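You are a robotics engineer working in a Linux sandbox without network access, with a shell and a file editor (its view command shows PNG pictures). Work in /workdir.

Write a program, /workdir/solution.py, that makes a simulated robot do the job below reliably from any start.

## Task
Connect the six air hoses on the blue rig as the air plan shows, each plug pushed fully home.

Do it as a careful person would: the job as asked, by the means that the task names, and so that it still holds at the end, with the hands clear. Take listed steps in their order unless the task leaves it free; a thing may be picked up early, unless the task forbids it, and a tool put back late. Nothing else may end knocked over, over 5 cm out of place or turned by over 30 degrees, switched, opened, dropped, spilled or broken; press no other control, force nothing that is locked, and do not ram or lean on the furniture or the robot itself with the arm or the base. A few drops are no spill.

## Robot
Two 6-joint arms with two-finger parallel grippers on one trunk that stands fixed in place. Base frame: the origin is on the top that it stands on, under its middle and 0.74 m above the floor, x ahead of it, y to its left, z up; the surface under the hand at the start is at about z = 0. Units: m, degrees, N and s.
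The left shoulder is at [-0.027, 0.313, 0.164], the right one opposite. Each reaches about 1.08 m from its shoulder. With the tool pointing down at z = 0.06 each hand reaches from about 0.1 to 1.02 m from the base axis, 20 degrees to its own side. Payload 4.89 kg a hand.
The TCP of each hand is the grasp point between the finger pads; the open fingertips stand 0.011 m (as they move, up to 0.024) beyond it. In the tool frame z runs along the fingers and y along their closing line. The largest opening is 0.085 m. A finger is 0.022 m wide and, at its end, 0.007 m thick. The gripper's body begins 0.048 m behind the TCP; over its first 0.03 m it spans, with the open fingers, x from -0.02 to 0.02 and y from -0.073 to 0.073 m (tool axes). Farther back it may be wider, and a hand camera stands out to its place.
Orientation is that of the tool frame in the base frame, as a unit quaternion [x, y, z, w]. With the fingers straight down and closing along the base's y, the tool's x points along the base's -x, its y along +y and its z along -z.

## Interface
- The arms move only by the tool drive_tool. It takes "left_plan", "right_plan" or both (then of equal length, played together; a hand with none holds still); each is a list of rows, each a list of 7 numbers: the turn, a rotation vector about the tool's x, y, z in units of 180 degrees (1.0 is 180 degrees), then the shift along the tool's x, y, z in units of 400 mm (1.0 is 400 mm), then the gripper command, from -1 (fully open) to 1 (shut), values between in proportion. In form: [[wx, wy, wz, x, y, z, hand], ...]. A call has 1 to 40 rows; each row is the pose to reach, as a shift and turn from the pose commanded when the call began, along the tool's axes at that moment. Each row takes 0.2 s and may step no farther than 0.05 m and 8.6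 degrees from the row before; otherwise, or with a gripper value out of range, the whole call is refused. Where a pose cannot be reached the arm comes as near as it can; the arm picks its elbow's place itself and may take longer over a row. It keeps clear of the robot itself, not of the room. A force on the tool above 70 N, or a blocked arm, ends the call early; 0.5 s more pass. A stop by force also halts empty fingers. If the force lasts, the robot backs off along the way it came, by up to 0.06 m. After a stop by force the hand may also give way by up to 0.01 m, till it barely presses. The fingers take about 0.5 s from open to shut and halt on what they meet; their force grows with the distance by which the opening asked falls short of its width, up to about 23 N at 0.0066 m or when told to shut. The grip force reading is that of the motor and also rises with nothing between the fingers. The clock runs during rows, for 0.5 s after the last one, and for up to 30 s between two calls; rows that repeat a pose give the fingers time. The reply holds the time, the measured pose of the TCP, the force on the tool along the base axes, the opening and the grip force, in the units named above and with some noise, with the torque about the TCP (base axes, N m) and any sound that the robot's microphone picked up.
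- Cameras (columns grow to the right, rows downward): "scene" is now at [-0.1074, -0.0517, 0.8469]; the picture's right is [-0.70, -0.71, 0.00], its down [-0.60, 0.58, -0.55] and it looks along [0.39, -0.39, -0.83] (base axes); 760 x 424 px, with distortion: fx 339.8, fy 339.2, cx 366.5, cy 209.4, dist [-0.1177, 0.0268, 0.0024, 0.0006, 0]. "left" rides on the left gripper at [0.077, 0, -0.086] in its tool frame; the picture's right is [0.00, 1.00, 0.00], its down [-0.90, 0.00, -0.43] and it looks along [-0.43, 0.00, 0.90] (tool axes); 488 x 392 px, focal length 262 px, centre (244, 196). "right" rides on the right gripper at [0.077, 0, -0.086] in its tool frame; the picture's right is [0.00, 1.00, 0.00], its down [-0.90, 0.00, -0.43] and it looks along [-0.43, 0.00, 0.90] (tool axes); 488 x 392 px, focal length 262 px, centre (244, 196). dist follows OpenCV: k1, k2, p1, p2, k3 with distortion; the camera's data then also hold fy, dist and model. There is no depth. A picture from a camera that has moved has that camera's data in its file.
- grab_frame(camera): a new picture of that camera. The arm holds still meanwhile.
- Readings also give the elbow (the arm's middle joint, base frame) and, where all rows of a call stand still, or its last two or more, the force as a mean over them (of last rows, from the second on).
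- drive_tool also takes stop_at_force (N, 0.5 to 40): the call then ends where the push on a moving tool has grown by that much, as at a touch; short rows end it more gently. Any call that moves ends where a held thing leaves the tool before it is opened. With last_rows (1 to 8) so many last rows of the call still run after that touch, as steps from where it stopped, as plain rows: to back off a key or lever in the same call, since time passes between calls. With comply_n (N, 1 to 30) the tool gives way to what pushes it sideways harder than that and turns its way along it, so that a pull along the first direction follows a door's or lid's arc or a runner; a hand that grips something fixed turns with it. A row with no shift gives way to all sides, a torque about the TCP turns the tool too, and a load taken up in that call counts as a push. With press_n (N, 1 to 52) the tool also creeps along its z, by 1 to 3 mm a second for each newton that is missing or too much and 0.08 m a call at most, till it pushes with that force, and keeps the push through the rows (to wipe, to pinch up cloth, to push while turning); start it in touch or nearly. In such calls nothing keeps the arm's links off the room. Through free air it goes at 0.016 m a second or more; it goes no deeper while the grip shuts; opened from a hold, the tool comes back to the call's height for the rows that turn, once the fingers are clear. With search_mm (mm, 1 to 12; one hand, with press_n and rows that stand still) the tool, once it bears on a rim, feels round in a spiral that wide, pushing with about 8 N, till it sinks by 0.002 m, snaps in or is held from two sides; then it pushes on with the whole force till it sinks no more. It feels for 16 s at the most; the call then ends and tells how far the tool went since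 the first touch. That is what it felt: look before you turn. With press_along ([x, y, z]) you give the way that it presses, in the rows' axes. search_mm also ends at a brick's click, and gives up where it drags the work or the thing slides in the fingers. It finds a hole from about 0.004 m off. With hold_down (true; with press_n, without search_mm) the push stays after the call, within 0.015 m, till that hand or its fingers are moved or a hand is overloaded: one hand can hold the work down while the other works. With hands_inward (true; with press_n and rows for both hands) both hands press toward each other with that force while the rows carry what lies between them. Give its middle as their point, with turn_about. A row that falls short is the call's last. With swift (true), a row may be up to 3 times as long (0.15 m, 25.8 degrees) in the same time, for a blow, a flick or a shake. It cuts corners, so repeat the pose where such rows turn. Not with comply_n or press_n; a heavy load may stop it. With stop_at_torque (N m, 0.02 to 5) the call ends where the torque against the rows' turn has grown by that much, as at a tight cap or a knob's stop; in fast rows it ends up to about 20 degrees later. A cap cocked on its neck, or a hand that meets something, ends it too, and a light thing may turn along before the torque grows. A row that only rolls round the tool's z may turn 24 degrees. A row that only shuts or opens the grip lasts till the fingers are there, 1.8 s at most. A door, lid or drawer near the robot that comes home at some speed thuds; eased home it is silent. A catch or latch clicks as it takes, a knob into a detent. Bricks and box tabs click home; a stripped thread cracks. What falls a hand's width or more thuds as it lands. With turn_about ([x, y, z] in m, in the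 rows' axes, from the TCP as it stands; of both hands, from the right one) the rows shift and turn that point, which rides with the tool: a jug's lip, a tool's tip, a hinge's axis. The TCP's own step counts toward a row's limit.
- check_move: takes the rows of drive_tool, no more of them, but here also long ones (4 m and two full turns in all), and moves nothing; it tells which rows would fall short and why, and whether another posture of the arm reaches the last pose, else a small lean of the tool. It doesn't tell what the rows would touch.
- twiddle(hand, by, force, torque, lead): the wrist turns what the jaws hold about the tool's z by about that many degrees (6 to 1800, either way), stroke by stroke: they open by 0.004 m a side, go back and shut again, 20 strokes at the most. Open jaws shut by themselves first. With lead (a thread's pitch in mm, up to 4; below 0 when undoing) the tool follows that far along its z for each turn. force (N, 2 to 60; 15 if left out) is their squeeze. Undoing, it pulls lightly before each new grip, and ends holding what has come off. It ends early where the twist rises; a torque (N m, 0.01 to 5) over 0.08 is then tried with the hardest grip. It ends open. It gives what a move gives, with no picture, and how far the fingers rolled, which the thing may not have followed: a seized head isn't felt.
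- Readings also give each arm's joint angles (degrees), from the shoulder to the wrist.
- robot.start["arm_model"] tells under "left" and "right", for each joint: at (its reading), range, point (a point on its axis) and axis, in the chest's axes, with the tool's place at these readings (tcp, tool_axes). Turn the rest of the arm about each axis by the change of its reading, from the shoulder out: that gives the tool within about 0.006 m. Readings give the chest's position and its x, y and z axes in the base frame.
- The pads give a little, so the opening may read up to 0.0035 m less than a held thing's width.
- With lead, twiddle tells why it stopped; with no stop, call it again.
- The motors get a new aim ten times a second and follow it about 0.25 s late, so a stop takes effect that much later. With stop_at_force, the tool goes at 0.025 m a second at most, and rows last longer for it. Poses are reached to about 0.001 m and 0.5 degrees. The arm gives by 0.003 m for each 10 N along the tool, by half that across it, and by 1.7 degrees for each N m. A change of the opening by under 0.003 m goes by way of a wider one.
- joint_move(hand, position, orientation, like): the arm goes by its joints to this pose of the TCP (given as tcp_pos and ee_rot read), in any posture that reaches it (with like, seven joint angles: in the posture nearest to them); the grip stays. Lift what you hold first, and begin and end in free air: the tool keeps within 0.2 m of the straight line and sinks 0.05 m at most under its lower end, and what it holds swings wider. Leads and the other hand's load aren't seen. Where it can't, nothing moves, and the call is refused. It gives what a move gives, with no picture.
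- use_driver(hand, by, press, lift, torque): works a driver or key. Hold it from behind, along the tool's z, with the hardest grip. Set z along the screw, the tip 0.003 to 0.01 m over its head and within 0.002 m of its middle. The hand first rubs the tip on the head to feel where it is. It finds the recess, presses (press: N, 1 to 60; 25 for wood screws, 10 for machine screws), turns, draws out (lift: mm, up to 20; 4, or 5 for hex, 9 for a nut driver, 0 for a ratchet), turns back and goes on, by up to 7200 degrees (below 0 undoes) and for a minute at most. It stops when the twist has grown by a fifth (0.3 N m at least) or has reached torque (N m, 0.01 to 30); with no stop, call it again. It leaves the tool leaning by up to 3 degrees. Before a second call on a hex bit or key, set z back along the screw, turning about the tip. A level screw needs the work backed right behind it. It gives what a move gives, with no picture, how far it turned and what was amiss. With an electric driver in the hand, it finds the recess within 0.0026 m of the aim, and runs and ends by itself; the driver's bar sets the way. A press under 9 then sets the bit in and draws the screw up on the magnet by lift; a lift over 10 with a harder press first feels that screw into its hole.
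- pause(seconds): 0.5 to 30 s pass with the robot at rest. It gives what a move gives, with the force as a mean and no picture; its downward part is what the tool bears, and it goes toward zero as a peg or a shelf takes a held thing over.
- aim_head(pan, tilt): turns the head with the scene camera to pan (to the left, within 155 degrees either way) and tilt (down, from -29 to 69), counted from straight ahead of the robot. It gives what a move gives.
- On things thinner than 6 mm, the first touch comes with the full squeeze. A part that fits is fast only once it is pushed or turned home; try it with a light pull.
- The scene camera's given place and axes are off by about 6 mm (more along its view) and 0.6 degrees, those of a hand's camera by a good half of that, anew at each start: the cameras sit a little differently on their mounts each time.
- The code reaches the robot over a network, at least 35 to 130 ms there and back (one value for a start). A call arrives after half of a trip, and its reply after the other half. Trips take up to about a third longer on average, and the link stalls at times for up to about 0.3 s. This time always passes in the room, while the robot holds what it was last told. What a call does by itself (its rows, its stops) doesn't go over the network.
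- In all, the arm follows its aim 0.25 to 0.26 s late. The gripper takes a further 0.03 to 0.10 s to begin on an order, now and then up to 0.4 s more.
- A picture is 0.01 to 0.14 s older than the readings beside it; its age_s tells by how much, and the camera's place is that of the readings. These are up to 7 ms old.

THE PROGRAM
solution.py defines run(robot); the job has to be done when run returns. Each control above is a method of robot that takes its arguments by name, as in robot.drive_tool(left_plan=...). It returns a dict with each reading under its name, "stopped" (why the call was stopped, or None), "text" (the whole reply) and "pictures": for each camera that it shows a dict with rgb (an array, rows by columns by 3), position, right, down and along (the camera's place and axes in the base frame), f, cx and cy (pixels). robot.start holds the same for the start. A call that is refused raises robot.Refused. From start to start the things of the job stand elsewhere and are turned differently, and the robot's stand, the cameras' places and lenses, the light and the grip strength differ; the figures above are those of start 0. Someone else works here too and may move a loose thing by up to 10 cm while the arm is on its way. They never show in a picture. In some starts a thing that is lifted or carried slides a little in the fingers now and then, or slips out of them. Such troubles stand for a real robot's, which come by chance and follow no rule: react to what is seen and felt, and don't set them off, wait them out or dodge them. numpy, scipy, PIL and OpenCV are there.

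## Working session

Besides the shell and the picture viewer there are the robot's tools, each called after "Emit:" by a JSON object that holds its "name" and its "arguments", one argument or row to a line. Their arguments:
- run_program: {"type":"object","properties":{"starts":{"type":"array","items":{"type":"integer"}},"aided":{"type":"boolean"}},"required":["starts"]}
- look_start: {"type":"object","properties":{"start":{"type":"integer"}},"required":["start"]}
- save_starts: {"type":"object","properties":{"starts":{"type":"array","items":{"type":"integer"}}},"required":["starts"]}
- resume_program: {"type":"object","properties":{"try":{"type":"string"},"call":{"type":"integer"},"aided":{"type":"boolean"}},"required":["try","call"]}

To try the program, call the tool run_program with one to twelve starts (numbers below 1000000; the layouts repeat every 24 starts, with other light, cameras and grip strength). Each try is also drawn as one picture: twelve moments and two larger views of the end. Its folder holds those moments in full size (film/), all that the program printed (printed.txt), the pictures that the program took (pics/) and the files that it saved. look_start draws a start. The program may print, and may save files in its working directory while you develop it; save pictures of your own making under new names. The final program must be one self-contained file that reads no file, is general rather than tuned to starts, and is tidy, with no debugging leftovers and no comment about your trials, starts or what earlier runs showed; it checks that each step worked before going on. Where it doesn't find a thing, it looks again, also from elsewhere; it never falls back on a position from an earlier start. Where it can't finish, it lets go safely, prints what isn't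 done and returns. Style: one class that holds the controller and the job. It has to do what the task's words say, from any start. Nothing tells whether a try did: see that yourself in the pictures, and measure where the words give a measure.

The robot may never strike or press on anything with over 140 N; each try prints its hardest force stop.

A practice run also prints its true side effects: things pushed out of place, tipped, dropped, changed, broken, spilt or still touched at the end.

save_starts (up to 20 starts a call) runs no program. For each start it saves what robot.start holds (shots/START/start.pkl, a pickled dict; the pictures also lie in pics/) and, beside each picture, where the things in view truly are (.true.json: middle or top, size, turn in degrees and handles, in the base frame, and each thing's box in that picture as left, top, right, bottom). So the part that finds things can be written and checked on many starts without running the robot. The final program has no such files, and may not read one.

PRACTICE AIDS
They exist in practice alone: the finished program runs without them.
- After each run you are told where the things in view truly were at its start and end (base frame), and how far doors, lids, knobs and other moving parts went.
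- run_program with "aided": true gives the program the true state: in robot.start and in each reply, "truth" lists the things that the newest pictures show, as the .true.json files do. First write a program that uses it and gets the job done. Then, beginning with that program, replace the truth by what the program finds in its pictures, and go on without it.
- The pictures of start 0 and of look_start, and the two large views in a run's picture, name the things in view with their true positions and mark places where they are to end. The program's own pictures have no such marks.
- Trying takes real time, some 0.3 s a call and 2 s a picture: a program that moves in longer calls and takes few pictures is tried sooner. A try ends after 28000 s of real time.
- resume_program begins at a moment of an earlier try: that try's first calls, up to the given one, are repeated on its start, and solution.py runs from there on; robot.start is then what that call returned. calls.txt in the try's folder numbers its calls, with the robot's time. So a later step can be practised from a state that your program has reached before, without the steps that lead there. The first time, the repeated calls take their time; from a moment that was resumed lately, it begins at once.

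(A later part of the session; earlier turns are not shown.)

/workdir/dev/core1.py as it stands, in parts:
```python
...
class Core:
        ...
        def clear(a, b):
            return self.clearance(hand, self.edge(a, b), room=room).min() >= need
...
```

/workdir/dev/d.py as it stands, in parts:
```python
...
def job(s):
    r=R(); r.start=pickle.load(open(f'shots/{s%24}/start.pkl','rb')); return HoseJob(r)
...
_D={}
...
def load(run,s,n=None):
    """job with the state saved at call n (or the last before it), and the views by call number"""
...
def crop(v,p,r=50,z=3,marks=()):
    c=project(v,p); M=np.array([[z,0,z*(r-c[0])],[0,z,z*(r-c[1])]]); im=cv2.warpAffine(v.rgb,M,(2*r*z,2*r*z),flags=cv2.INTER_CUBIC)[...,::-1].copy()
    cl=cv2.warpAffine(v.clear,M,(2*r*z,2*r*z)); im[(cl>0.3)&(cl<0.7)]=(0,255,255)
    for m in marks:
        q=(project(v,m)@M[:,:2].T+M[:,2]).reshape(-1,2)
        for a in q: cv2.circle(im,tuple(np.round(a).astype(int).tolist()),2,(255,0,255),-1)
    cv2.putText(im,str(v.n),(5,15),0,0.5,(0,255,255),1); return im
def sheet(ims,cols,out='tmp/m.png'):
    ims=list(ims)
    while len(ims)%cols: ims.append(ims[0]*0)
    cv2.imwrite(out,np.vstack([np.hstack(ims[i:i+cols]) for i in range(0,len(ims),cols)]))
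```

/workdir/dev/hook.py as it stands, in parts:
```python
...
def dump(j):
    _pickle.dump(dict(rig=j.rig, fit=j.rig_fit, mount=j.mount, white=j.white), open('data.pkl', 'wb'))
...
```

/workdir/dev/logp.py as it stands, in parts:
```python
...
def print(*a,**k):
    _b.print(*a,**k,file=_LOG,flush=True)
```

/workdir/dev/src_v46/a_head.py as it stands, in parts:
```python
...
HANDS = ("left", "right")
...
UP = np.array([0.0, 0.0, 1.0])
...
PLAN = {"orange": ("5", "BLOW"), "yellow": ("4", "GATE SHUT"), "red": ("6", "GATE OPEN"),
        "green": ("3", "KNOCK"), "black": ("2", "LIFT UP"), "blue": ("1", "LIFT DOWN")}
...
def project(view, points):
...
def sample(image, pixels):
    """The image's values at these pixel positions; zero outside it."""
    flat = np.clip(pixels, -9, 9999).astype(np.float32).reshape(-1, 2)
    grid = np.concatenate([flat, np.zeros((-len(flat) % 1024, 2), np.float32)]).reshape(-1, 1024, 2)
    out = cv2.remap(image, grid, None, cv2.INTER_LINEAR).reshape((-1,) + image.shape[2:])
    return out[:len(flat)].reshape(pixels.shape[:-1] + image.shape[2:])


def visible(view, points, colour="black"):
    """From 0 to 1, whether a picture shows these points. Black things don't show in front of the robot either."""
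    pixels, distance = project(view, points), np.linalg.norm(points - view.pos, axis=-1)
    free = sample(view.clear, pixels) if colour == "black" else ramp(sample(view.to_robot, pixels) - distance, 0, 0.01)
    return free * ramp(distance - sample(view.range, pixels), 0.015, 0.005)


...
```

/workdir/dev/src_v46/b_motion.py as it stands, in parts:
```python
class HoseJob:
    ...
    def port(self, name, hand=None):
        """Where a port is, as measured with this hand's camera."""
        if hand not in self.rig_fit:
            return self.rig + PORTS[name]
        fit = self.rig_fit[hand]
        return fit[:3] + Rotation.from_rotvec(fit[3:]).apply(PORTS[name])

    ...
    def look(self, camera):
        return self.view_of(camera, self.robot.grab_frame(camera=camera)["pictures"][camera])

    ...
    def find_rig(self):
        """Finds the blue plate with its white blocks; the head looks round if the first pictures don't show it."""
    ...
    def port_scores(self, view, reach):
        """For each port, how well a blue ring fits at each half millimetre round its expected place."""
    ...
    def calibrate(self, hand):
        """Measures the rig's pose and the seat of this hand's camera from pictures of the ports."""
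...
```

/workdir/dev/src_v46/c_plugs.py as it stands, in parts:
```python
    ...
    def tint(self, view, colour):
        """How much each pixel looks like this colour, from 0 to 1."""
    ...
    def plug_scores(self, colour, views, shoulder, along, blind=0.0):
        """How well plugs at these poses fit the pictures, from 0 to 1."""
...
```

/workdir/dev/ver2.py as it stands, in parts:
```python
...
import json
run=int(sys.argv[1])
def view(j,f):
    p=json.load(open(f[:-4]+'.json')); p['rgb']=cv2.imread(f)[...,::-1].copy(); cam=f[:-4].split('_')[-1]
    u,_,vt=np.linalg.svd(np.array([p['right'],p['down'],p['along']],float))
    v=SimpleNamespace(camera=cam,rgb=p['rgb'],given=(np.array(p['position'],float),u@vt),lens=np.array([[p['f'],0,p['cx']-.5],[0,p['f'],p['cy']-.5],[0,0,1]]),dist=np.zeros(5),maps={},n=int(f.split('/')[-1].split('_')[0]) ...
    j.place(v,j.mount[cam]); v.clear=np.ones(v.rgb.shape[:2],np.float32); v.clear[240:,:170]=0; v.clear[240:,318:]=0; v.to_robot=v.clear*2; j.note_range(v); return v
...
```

View /workdir/tmp/m2.png

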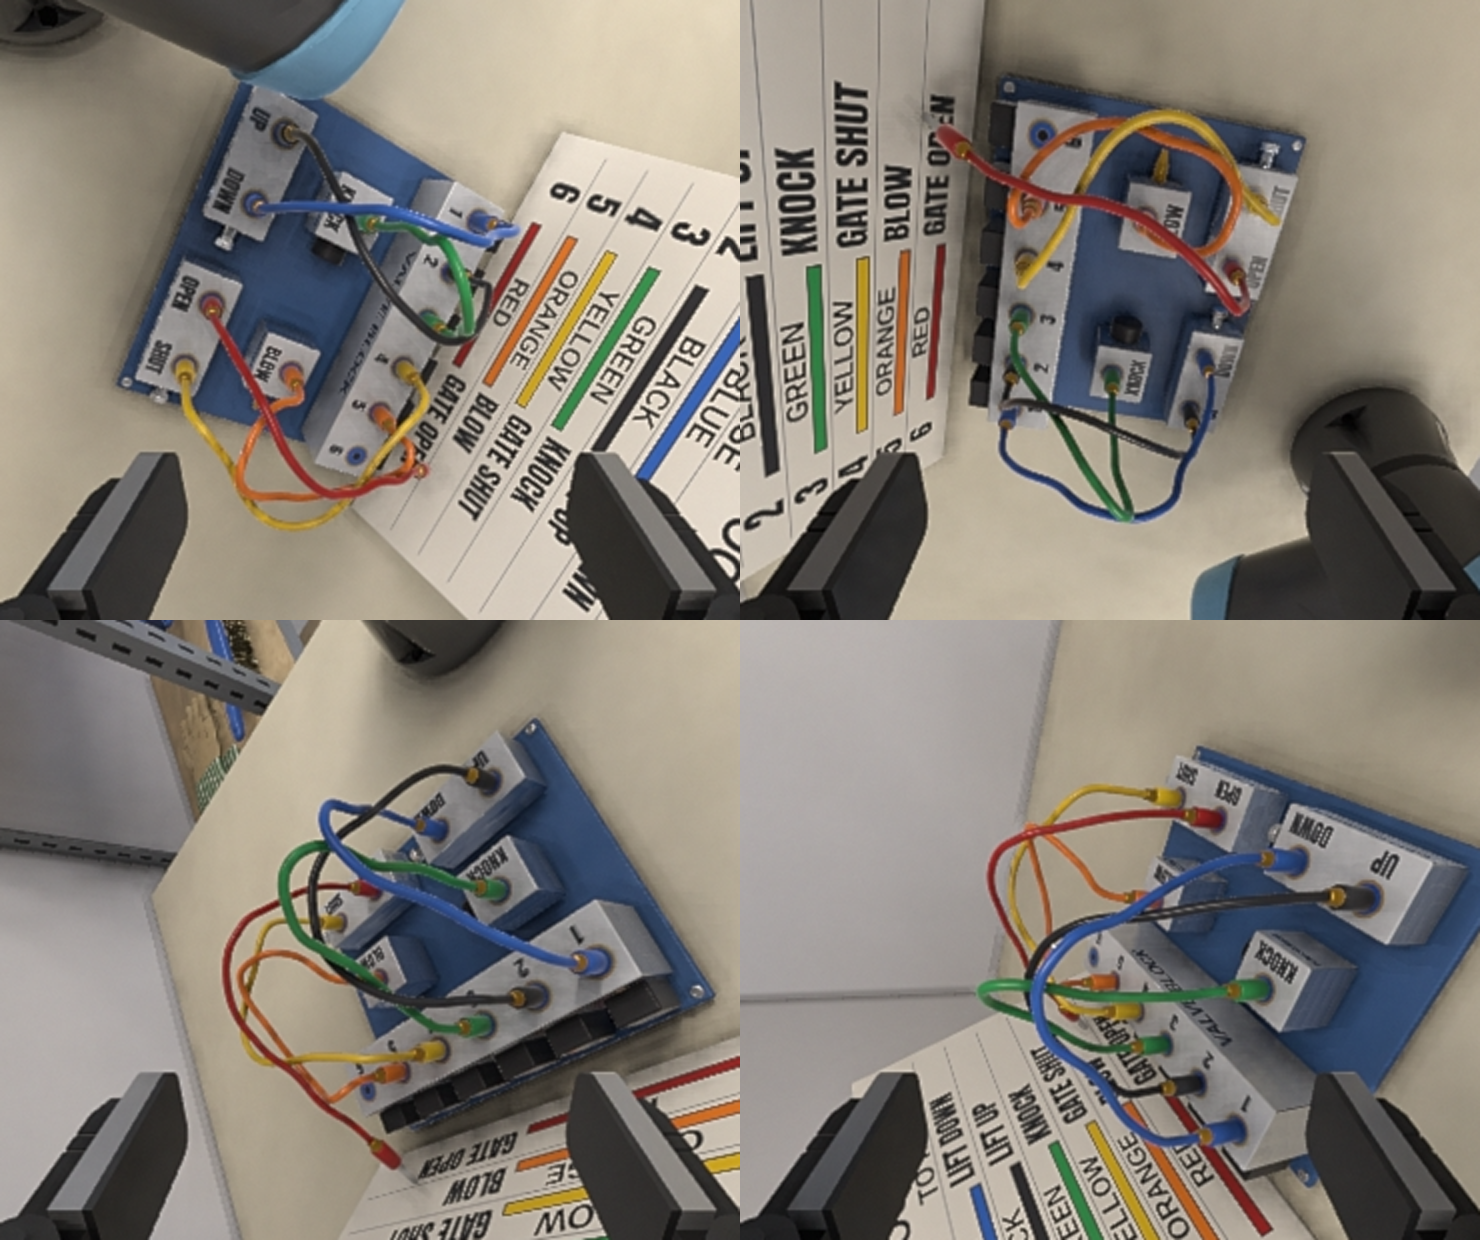

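```bash
cd /workdir; python3 - <<'EOF'
s=open('dev/ver2.py').read()
head=s[:s.index('rows=[]')].replace("run=int(sys.argv[1])\n","")
head+='''
def num(f): return int(f.split('/')[-1].split('_')[0])
def unaided(run,s):
    """a job calibrated from the pictures of a run, and a function that gives its views by picture number"""
    j=job(s); j.find_rig()
    fs=sorted([f for f in glob.glob(f'runs/{run:03d}_start{s}/pics/*.png') if 'scene' not in f and num(f)>0],key=num)
    for hand in HANDS[::-1]:
        cal=iter([f for f in fs if hand in f.split('/')[-1]][:7])
        j.look_at=lambda *a,**k: view(j,next(cal))
        j.calibrate(hand)
    del j.look_at
    F={num(f):f for f in fs}
    return j,F,lambda n: view(j,F[n])
'''
open('dev/un.py','w').write(head)
EOF
cat > tmp/t1.py <<'EOF'
exec(open('/workdir/dev/un.py').read())
j,F,V=unaided(46,50)
print(j.rig)
ims=[]
for n in F:
    v=V(n); p=j.port('6',v.camera); px=project(v,p)
    if n>250 and (v.rot[2]@(p-v.pos))>0.05 and 20<px[0]<468 and 20<px[1]<300:
        sc=j.port_scores(v,0.003)['6']; 
        print(n,v.camera[0],'%.2f'%sc.max(),np.unravel_index(sc.argmax(),sc.shape)[0],np.unravel_index(sc.argmax(),sc.shape)[1],end=' | ')
        ims.append(crop(v,p+0.01*UP,r=30,z=2))
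sheet(ims,12)
EOF
python3 tmp/t1.py
```

```text
[ 0.3539 -0.5601  0.    ]
261 r 0.12 12 3 | 271 r -0.02 12 8 | 287 l 0.12 0 0 | 289 l 0.27 0 12 | 300 l 0.36 0 7 | 302 l 0.25 0 12 | 314 l 0.13 0 0 | 317 l 0.39 1 12 | 322 l 0.42 2 9 | 324 l 0.25 7 12 | 326 l -0.01 0 0 | 334 l 0.44 8 12 | 338 l 0.13 0 0 | 341 l 0.40 2 12 | 345 l 0.06 0 0 | 348 l 0.25 0 12 | 353 l 0.08 0 0 | 384 r 0.14 0 0 | 386 r 0.47 8 7 | 402 r 0.21 0 12 | 411 l 0.18 0 0 | 414 l 0.40 1 12 | 416 l 0.19 10 11 | 436 r 0.51 8 5 | 439 r 0.64 6 5 | 441 r 0.17 12 12 | 464 r 0.29 2 3 | 466 r 0.87 6 6 | 468 r 0.57 6 8 | 470 r 0.73 6 6 | 484 l -0.21 12 12 | 486 l 0.22 5 12 | 488 l 0.18 5 0 | 516 r 0.78 7 4 | 518 r 0.40 6 5 | 544 r 0.30 3 3 | 546 r 0.86 6 6 | 548 r 0.60 6 7 | 551 r 0.76 6 7 | 567 l -0.04 0 0 | 570 l 0.44 9 12 | 572 l 0.24 11 0 | 592 r 0.85 7 5 | 595 r 0.11 5 8 | 598 r 0.90 6 5 | 620 r 0.28 2 4 | 622 r 0.87 5 6 | 624 r 0.59 6 7 | 626 r 0.75 5 7 | 648 l 0.07 0 0 | 650 l 0.40 5 12 | 652 l 0.18 0 0 | 676 r -0.02 9 8 | 678 r 0.05 0 12 | 700 l 0.78 8 4 | 702 l 0.79 8 4 | 704 l 0.10 12 0 | 710 l 0.40 4 11 | 721 r 0.39 4 8 | 723 r 0.14 12 6 | 748 r 0.71 6 6 | 750 r 0.59 7 5 | 752 r 0.41 9 5 | 754 r 0.53 5 8 | 
```

View /workdir/tmp/m.png

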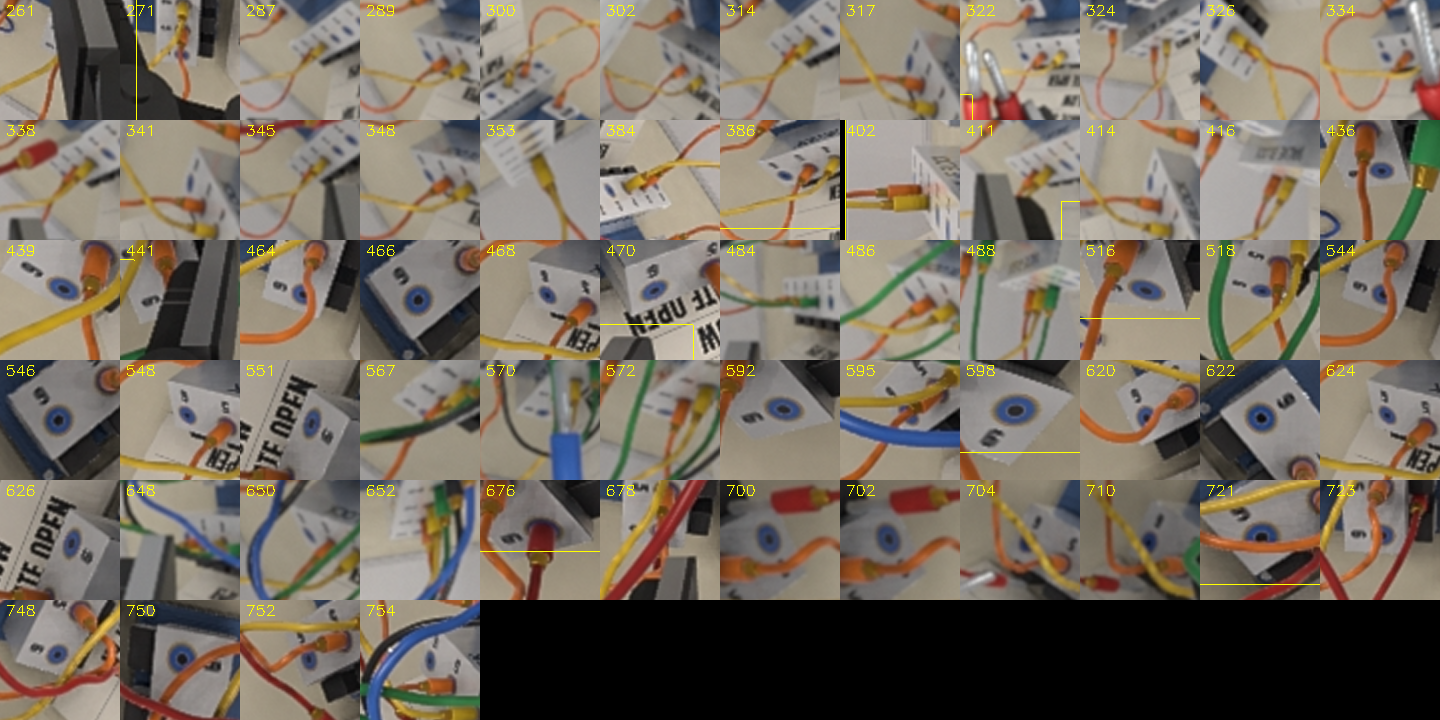

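```bash
cd /workdir; sed -n 600,693p runs/046_start50/calls.txt | awk '{printf "%s %s %s | ", $1,$2,substr($4,1,1)}'; echo; ls runs/046_start50/pics | grep png | awk -F_ '$1>640' | tr '\n' ' '; python3 - <<'EOF'
import glob,cv2,numpy as np
num=lambda f:int(f.split('/')[-1].split('_')[0])
fs=[f for f in sorted(glob.glob('runs/046_start50/pics/*.png'),key=num) if 670<num(f)<745]
ims=[]
for f in fs:
    im=cv2.imread(f); cv2.putText(im,f.split('/')[-1][:-4],(5,18),0,0.6,(0,255,255),2); ims.append(im)
while len(ims)%4: ims.append(ims[0]*0)
cv2.imwrite('tmp/m2.png',np.vstack([np.hstack(ims[i:i+4]) for i in range(0,len(ims),4)]))
EOF
```

```text
600 1981.6 d | 601 1982.9 d | 602 1985.9 d | 603 1987.5 d | 604 1988.7 d | 605 1989.8 d | 606 1991.3 d | 607 1992.5 d | 608 1994.0 d | 609 1996.1 d | 610 1997.3 d | 611 2005.2 d | 612 2009.8 d | 613 2014.3 d | 614 2019.1 d | 615 2019.1 g | 616 2022.0 d | 617 2022.1 g | 618 2027.7 d | 619 2027.7 g | 620 2030.2 d | 621 2032.3 d | 622 2033.5 d | 623 2034.9 d | 624 2036.4 d | 625 2042.4 d | 626 2047.0 d | 627 2062.2 d | 628 2063.6 d | 629 2067.0 d | 630 2069.2 d | 631 2070.6 d | 632 2073.3 d | 633 2076.5 d | 634 2077.7 d | 635 2080.4 d | 636 2086.4 d | 637 2092.4 d | 638 2092.4 g | 639 2093.5 d | 640 2093.5 g | 641 2100.1 d | 642 2100.1 g | 643 2102.2 d | 644 2106.1 d | 645 2107.8 d | 646 2107.8 g | 647 2113.4 d | 648 2113.5 g | 649 2116.3 d | 650 2118.7 d | 651 2120.9 d | 652 2122.0 d | 653 2123.2 d | 654 2124.8 d | 655 2132.7 d | 656 2137.5 d | 657 2143.3 d | 658 2147.2 d | 659 2147.3 g | 660 2150.5 d | 661 2150.6 g | 662 2152.5 d | 663 2163.6 d | 664 2163.7 g | 665 2166.1 d | 666 2168.4 d | 667 2169.6 d | 668 2170.7 d | 669 2172.3 d | 670 2178.3 d | 671 2183.1 d | 672 2193.6 d | 673 2197.0 d | 674 2200.7 d | 675 2201.8 d | 676 2205.4 d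 | 677 2207.0 d | 678 2208.6 d | 679 2209.7 d | 680 2211.1 d | 681 2212.7 d | 682 2214.2 d | 683 2220.2 d | 684 2223.4 d | 685 2223.5 g | 686 2228.5 d | 687 2228.6 g | 688 2233.4 d | 689 2233.4 g | 690 2235.9 d | 691 2235.9 g | 692 2244.5 d | 
641_right.png 648_left.png 650_left.png 652_left.png 676_right.png 678_right.png 680_right.png 700_left.png 702_left.png 704_left.png 708_left.png 710_left.png 721_right.png 723_right.png 726_right.png 748_right.png 750_right.png 752_right.png 754_right.png 
```

View /workdir/tmp/m2.png

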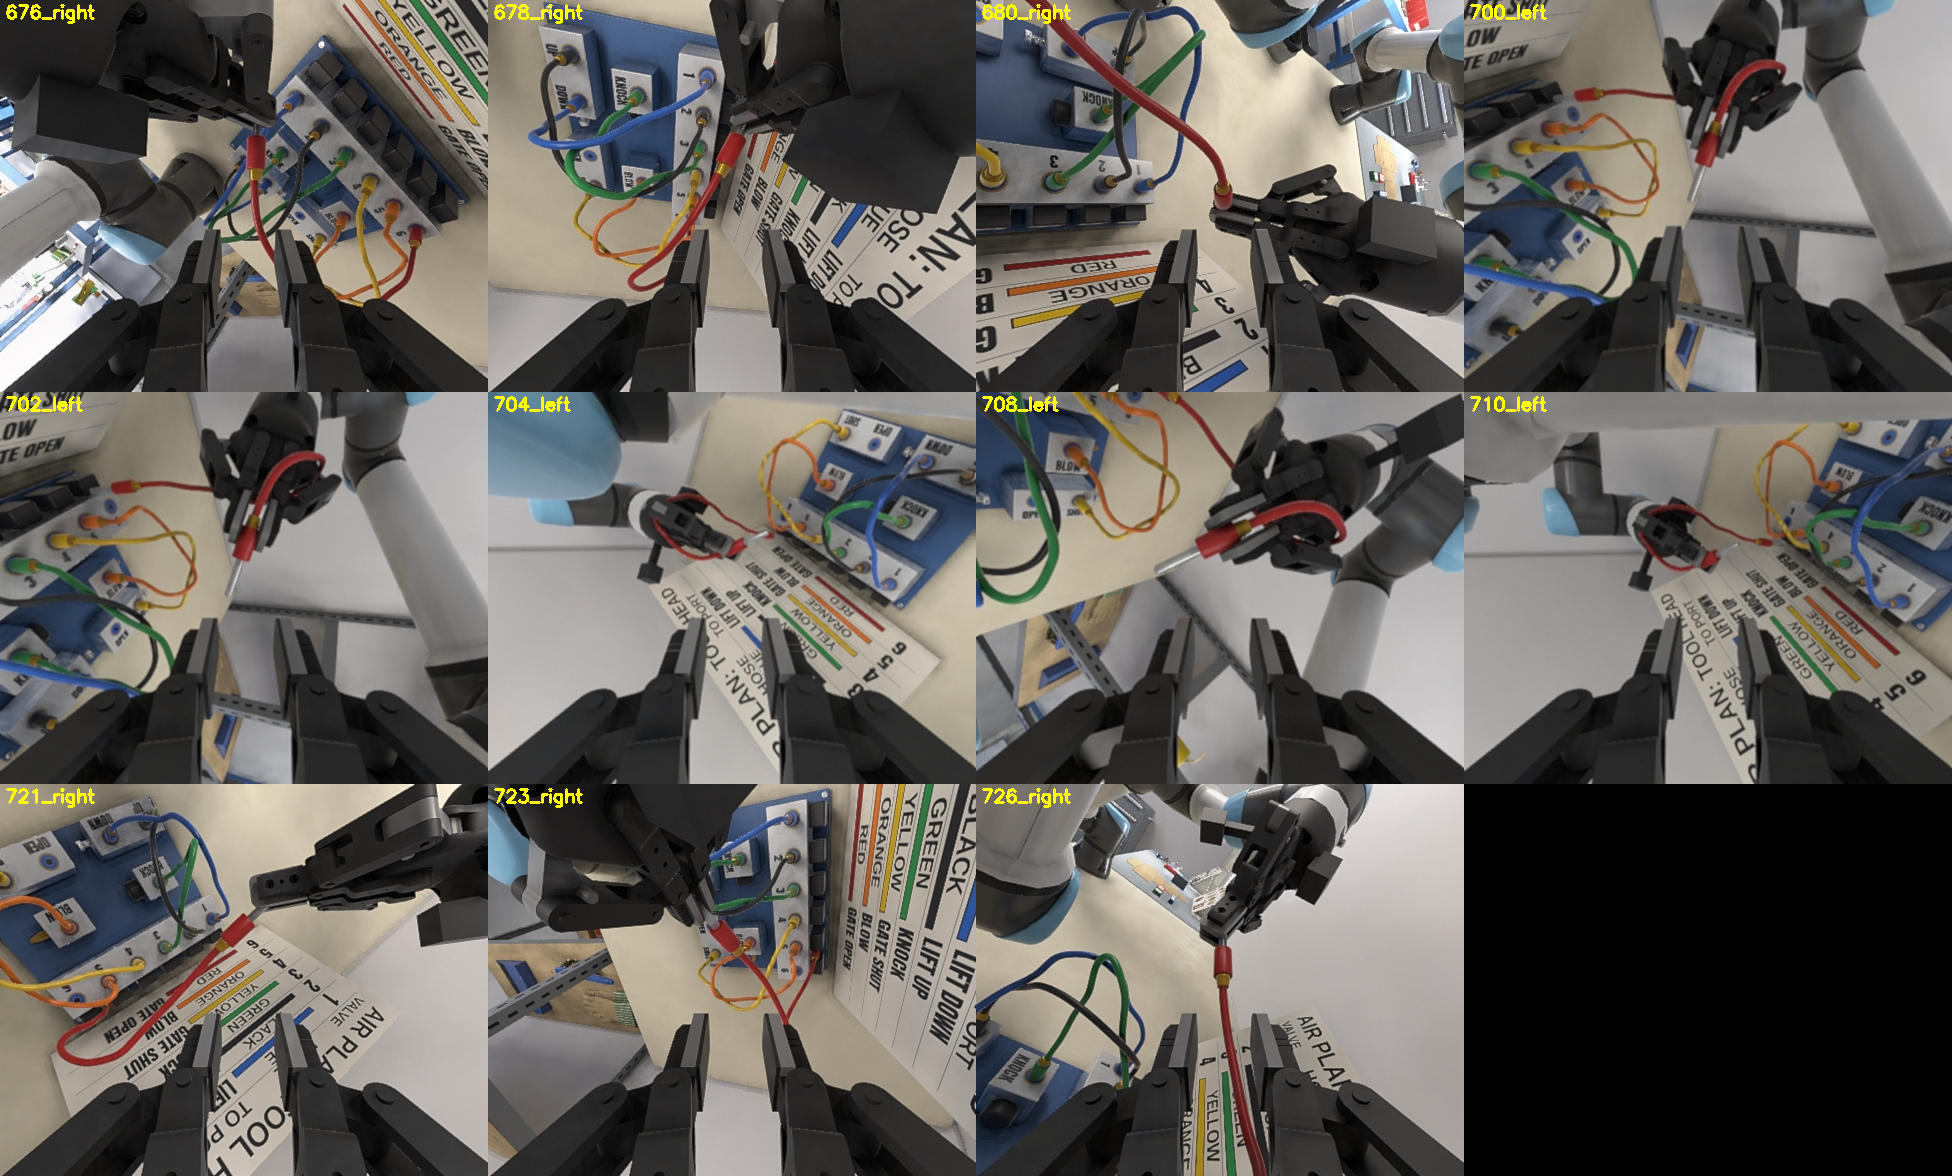

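```bash
cd /workdir; cat > tmp/ti.py <<'EOF'
exec(open('/workdir/dev/d.py').read())
import re as _re
rows=[]
for s in map(int,sys.argv[2:]):
    log=open(f'runs/045_start{s}/log.txt').read()
    for c in [eval(m) for m in _re.findall(r'CHECK .*? views (\[.*?\])',log)]:
        j,V=load(45,s,c[0]); views=[V[n] for n in c]; hand=views[0].camera
        rings=[j.port_scores(v,0.003) for v in views]
        rises=np.arange(0.001,0.032,0.002)
        for col,ports in PLAN.items():
            for n in ports:
                sh=j.port(n,hand)+rises[:,None]*UP
                sc=j.plug_scores(col,views,sh,0*sh-UP)
                per=[j.plug_scores(col,[v],sh[:2],0*sh[:2]-UP).max() for v in views]
                pts=j.port(n,hand)+np.outer([0.009,0.014,0.019],UP)
                fill=[sample(j.tint(v,col),project(v,pts)).mean() for v in views]
                vis=[visible(v,pts,col).min() for v in views]
                rows.append(dict(s=s,c=c,n=n,col=col,seated=n in j.seated,home=sc[:2].max(),best=sc.max(),per=per,fill=fill,vis=vis,ring=[r[n].max() for r in rings]))
        for v in views: v.maps={}
    _D.clear()
pickle.dump(rows,open(f'tmp/ins{sys.argv[1]}.pkl','wb'))
EOF
python3 tmp/ti.py a 24 27 32 36 46 47 & python3 tmp/ti.py b 39 43 44 42 40 34; wait
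cat > tmp/tj.py <<'EOF'
import pickle,numpy as np
np.set_printoptions(precision=2,suppress=True,linewidth=200)
R=pickle.load(open('tmp/insa.pkl','rb'))+pickle.load(open('tmp/insb.pkl','rb'))
for seated in (True,False):
  for col in ('orange','yellow','red','green','black','blue'):
    r=[x for x in R if x['seated']==seated and x['col']==col]
    if not r: continue
    q=lambda f: np.percentile([f(x) for x in r],[0,5,50,95,100])
    print(seated,col,len(r),'home',q(lambda x:x['home']),'permax',q(lambda x:max(x['per'])),'ring',q(lambda x:max(x['ring'])),'fill',q(lambda x:np.dot(x['fill'],x['vis'])/(sum(x['vis'])+.01)))
EOF
python3 tmp/tj.py
```

```text
True orange 144 home [0.11 0.37 0.59 0.74 0.78] permax [0.21 0.65 0.83 0.89 0.91] ring [-0.09 -0.07 -0.01  0.14  0.23] fill [0.23 0.61 0.86 0.99 1.  ]
True yellow 120 home [0.16 0.24 0.62 0.77 0.83] permax [0.19 0.58 0.83 0.9  0.93] ring [-0.11 -0.06 -0.01  0.19  0.25] fill [0.24 0.52 0.95 1.   1.  ]
True red 96 home [0.18 0.22 0.45 0.68 0.75] permax [0.38 0.48 0.71 0.87 0.91] ring [-0.08 -0.01  0.05  0.24  0.31] fill [0.09 0.22 0.46 0.74 0.82]
True green 72 home [0.1  0.22 0.49 0.68 0.73] permax [0.17 0.38 0.71 0.89 0.92] ring [0.28 0.48 0.6  0.69 0.71] fill [0.07 0.2  0.37 0.53 0.58]
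True black 48 home [0.18 0.32 0.6  0.81 0.83] permax [0.51 0.6  0.8  0.92 0.94] ring [0.36 0.42 0.6  0.68 0.7 ] fill [0.02 0.09 0.26 0.48 0.49]
True blue 24 home [0.16 0.25 0.51 0.73 0.74] permax [0.21 0.51 0.84 0.96 0.97] ring [0.45 0.46 0.5  0.56 0.59] fill [0.22 0.23 0.4  0.5  0.52]
False yellow 24 home [0. 0. 0. 0. 0.] permax [0. 0. 0. 0. 0.] ring [0.75 0.76 0.86 0.88 0.89] fill [0. 0. 0. 0. 0.]
False red 48 home [0.   0.   0.   0.   0.01] permax [0.   0.   0.   0.01 0.02] ring [0.69 0.76 0.84 0.89 0.9 ] fill [0.   0.   0.   0.04 0.06]
False green 72 home [0.   0.   0.   0.   0.01] permax [0.   0.   0.   0.   0.01] ring [0.73 0.75 0.81 0.86 0.87] fill [0. 0. 0. 0. 0.]
False black 96 home [0.   0.   0.01 0.04 0.06] permax [0.   0.01 0.02 0.07 0.09] ring [0.73 0.78 0.86 0.9  0.91] fill [0.   0.01 0.08 0.31 0.44]
False blue 120 home [0.02 0.05 0.09 0.13 0.15] permax [0.05 0.1  0.16 0.19 0.21] ring [0.73 0.76 0.85 0.88 0.9 ] fill [0.02 0.07 0.24 0.4  0.5 ]
```

```bash
cd /workdir; cat > tmp/t2.py <<'EOF'
exec(open('/workdir/dev/d.py').read())
R=pickle.load(open('tmp/insa.pkl','rb'))
r=[x for x in R if x['seated'] and x['s']==27][-12:]
j,V=load(45,27,r[0]['c'][0]); ims=[]
for x in r: print(x['n'],x['col'],np.round(x['fill'],2),np.round(x['vis'],2),np.round(x['per'],2))
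for n in r[0]['c']:
    v=V[n]
    for x in r[::2]:
        p=j.port(x['n'],v.camera); ims.append(crop(v,p+0.012*UP,r=20,z=3,marks=[p+np.outer([0.009,0.014,0.019],UP)]))
        w=SimpleNamespace(**vars(v)); w.rgb=np.dstack([(j.tint(v,x['col'])*255).astype(np.uint8)]*3); ims.append(crop(w,p+0.012*UP,r=20,z=3))
sheet(ims,12)
EOF
python3 tmp/t2.py
```

```text
Traceback (most recent call last):
  File "/workdir/tmp/t2.py", line 4, in <module>
    j,V=load(45,27,r[0]['c'][0]); ims=[]
        ~~~~^^^^^^^^^^^^^^^^^^^^
  File "<string>", line 32, in load
  File "<string>", line 7, in job
TypeError: 'list' object is not callable
```

View /workdir/tmp/m.png

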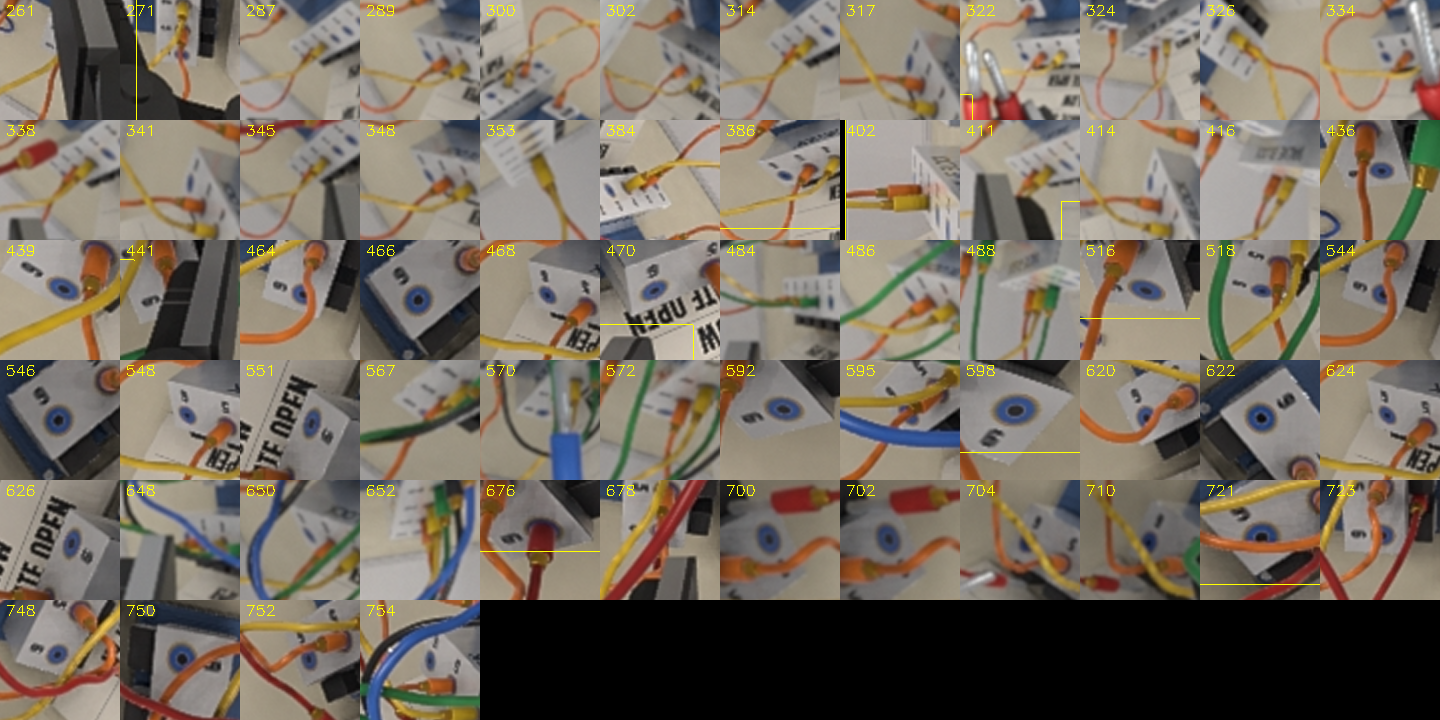

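```bash
cd /workdir; sed -i 's/^R=pickle/RR=pickle/; s/for x in R if/for x in RR if/' tmp/t2.py; python3 tmp/t2.py
```

```text
5 orange [0.11 1.   0.92 1.  ] [1. 1. 1. 1.] [0.25 0.09 0.82 0.88]
BLOW orange [0.92 0.77 0.85 1.  ] [1. 1. 1. 1.] [0.62 0.11 0.67 0.9 ]
4 yellow [0.   0.97 1.   1.  ] [1. 1. 1. 1.] [0.01 0.34 0.81 0.89]
GATE SHUT yellow [1.   0.97 0.88 1.  ] [1. 1. 1. 1.] [0.65 0.75 0.54 0.9 ]
6 red [0.   0.04 0.66 0.95] [1. 1. 1. 1.] [0.17 0.07 0.75 0.86]
GATE OPEN red [0.45 0.   0.44 0.82] [1. 1. 1. 1.] [0.49 0.   0.5  0.89]
3 green [0.24 0.   0.68 1.  ] [1. 1. 1. 1.] [0.55 0.2  0.56 0.2 ]
KNOCK green [0.   0.23 0.67 0.  ] [1. 1. 1. 1.] [0.06 0.33 0.56 0.29]
2 black [0.   0.   0.33 0.71] [1. 1. 1. 1.] [0.37 0.53 0.24 0.72]
LIFT UP black [0.   0.33 0.   0.54] [1. 1. 0. 1.] [0.45 0.72 0.   0.81]
1 blue [0.   0.33 0.73 0.92] [1. 1. 1. 1.] [0.43 0.53 0.44 0.75]
LIFT DOWN blue [0.01 0.52 0.   0.79] [1. 1. 0. 1.] [0.38 0.51 0.   0.8 ]
```

View /workdir/tmp/m.png

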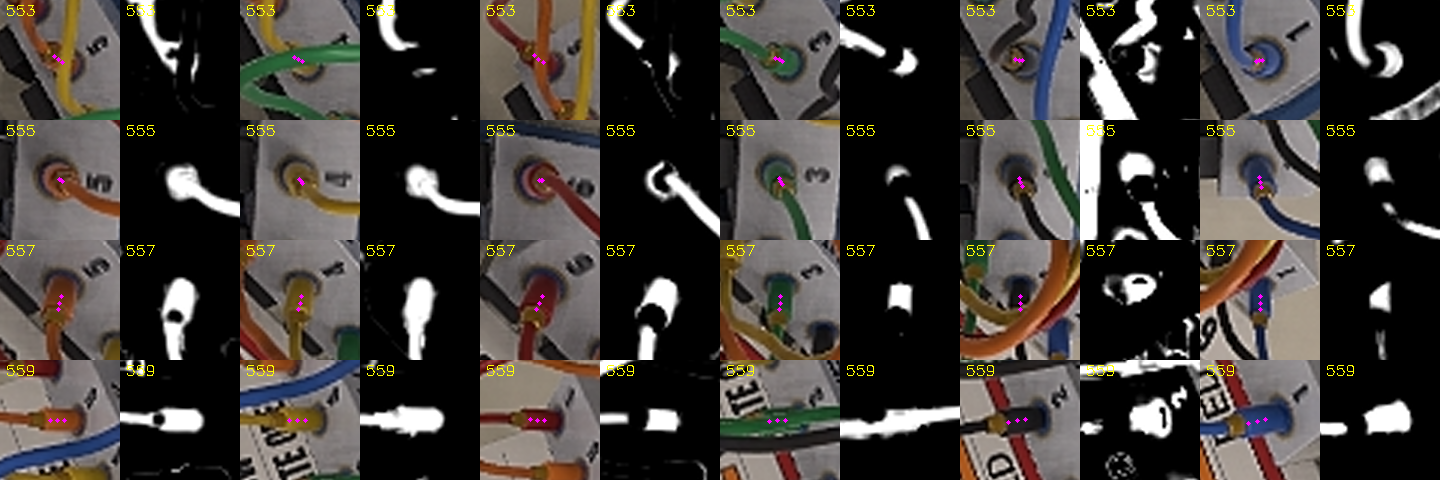

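```bash
cd /workdir; for r in 045 046; do echo == $r; cat runs/${r}_*/printed.txt | sed -E 's/(orange|yellow|red|green|black|blue|left|right) //g' | sort | uniq -c | sort -rn; done; python3 - <<'EOF'
import pickle,numpy as np
R=pickle.load(open('tmp/insa.pkl','rb'))+pickle.load(open('tmp/insb.pkl','rb'))
S=[x for x in R if x['seated']]
print(len(S), sum(max(x['per'])<0.5 for x in S), sum(max(x['per'])<0.3 for x in S), np.percentile([x['best']-x['home'] for x in S],[50,90,95,99,100]))
for x in S:
    if max(x['per'])<0.4: print(x['s'],x['c'],x['n'],np.round(x['per'],2),round(x['home'],2),round(x['best'],2))
EOF
python3 dev/ver2.py 45 24 27 32 36 46 47 39 43 44 42 40 34 > /dev/null
```

```text
== 045
     12 all six hoses are connected
      7 the offeplug was not seen; trying again
      4 the hose slipped from the hand; trying again
      2 the hose was missed; trying again
      2 the hose was held up on the way; trying again
      2 the hose is not where it was; trying again
      2 the hose is no longer there; trying again
      2 no place to look from; trying again
      1 the plug did not go in; trying again
      1 no way to take the offeplug; trying again
      1 no free way for the arm; it stays where it is
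== 046
     19 the hose was not found; trying again
     11 the offeplug was not seen; trying again
     11 all six hoses are connected
     10 the hose was held up on the way; trying again
      8 the hose was missed; trying again
      6 the hand was caught and has let go; trying again
      4 the plug did not go in; trying again
      3 the hose slipped from the hand; trying again
      3 no free way for the arm; it stays where it is
      2 the hose is not where it was; trying again
      2 no way to take the offeplug; trying again
      1 the hose is no longer there; trying again
      1 not connected: green
504 23 8 [0.         0.03303348 0.04778923 0.07789424 0.15877988]
24 [390, 392, 394, 396] KNOCK [0.08 0.24 0.3  0.19] 0.22 0.22
24 [547, 549, 552, 554] GATE OPEN [0.09 0.38 0.34 0.1 ] 0.27 0.27
24 [547, 549, 552, 554] KNOCK [0.05 0.12 0.26 0.16] 0.17 0.17
27 [388, 390, 392, 394] GATE SHUT [0.12 0.   0.19 0.13] 0.16 0.21
32 [307, 309, 311, 313] BLOW [0.19 0.19 0.21 0.06] 0.18 0.18
36 [435, 437, 439, 441] GATE SHUT [0.32 0.08 0.08 0.  ] 0.2 0.35
36 [533, 535, 537, 539] GATE SHUT [0.27 0.11 0.07 0.  ] 0.19 0.35
36 [632, 634, 636, 638] GATE SHUT [0.23 0.17 0.19 0.  ] 0.21 0.23
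39 [604, 606, 608, 610] 3 [0.17 0.12 0.01 0.13] 0.1 0.1
42 [342, 344, 346, 348] BLOW [0.02 0.1  0.21 0.03] 0.11 0.11
40 [493, 495, 497, 499] 3 [0.01 0.13 0.36 0.22] 0.21 0.21
40 [493, 495, 497, 499] LIFT DOWN [0.06 0.05 0.2  0.21] 0.16 0.16
34 [524, 526, 528, 530] 3 [0.39 0.07 0.04 0.  ] 0.12 0.12
```

View /workdir/tmp/m.png

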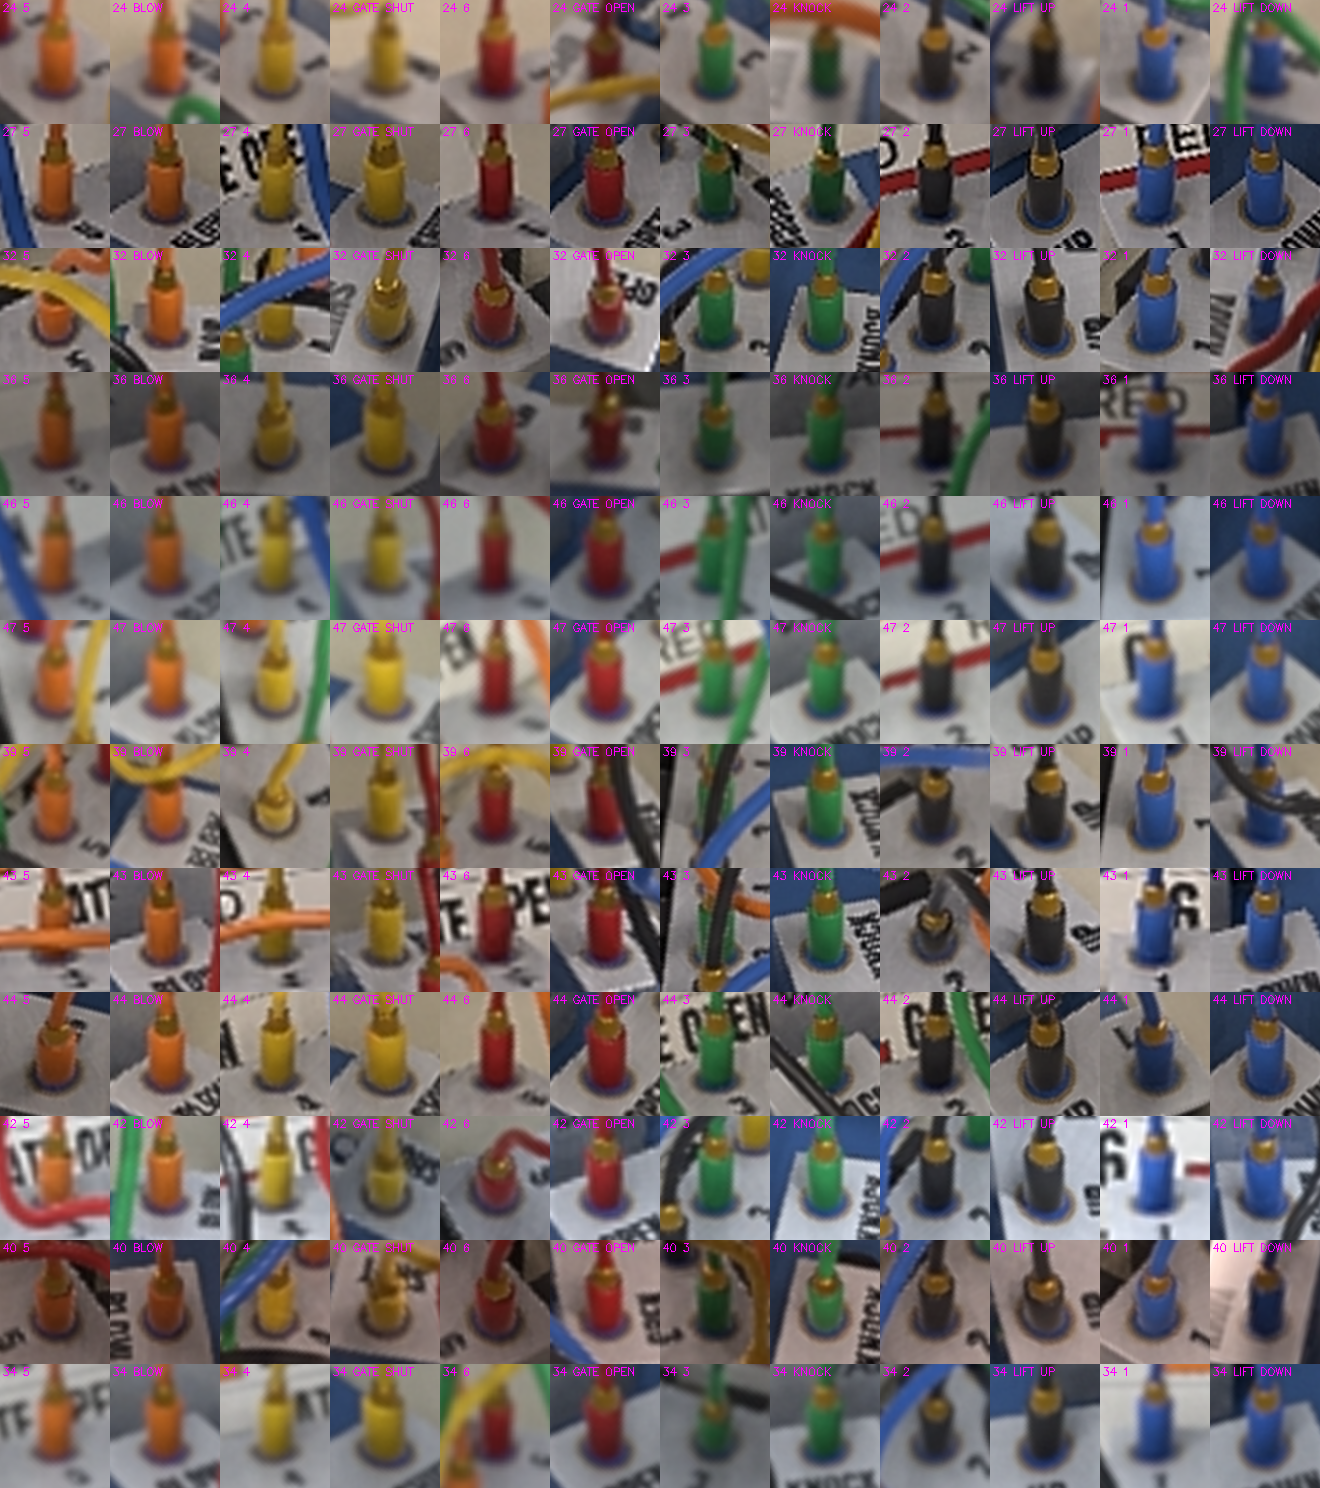

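```bash
cd /workdir; cat > dev/seq.py <<'EOF'
import glob,cv2,numpy as np,sys
run,s=map(int,sys.argv[1:3]); a,b=map(int,sys.argv[3:5]); z=float(sys.argv[5]) if sys.argv[5:] else 0.33
num=lambda f:int(f.split('/')[-1].split('_')[0])
fs=[f for f in sorted(glob.glob(f'runs/{run:03d}_start{s}/pics/*.png'),key=num) if num(f)>0 and 'scene' not in f]
calls=[l.split() for l in open(f'runs/{run:03d}_start{s}/calls.txt') if 'grab_frame' in l and l[0].isdigit()]
ims=[]
for f,c in zip(fs,calls):
    if a<=int(c[0])<=b:
        im=cv2.resize(cv2.imread(f),None,fx=z,fy=z,interpolation=cv2.INTER_AREA); cv2.putText(im,'%s%s'%(c[0],f.split('_')[-1][0]),(2,13),0,0.5,(0,255,255),2); ims.append(im)
cols=int(1950//ims[0].shape[1])
while len(ims)%cols: ims.append(ims[0]*0)
cv2.imwrite('tmp/m.png',np.vstack([np.hstack(ims[i:i+cols]) for i in range(0,len(ims),cols)]))
print(len(fs),len(calls))
EOF
python3 dev/seq.py 46 58 45 700
```

```text
113 113
```

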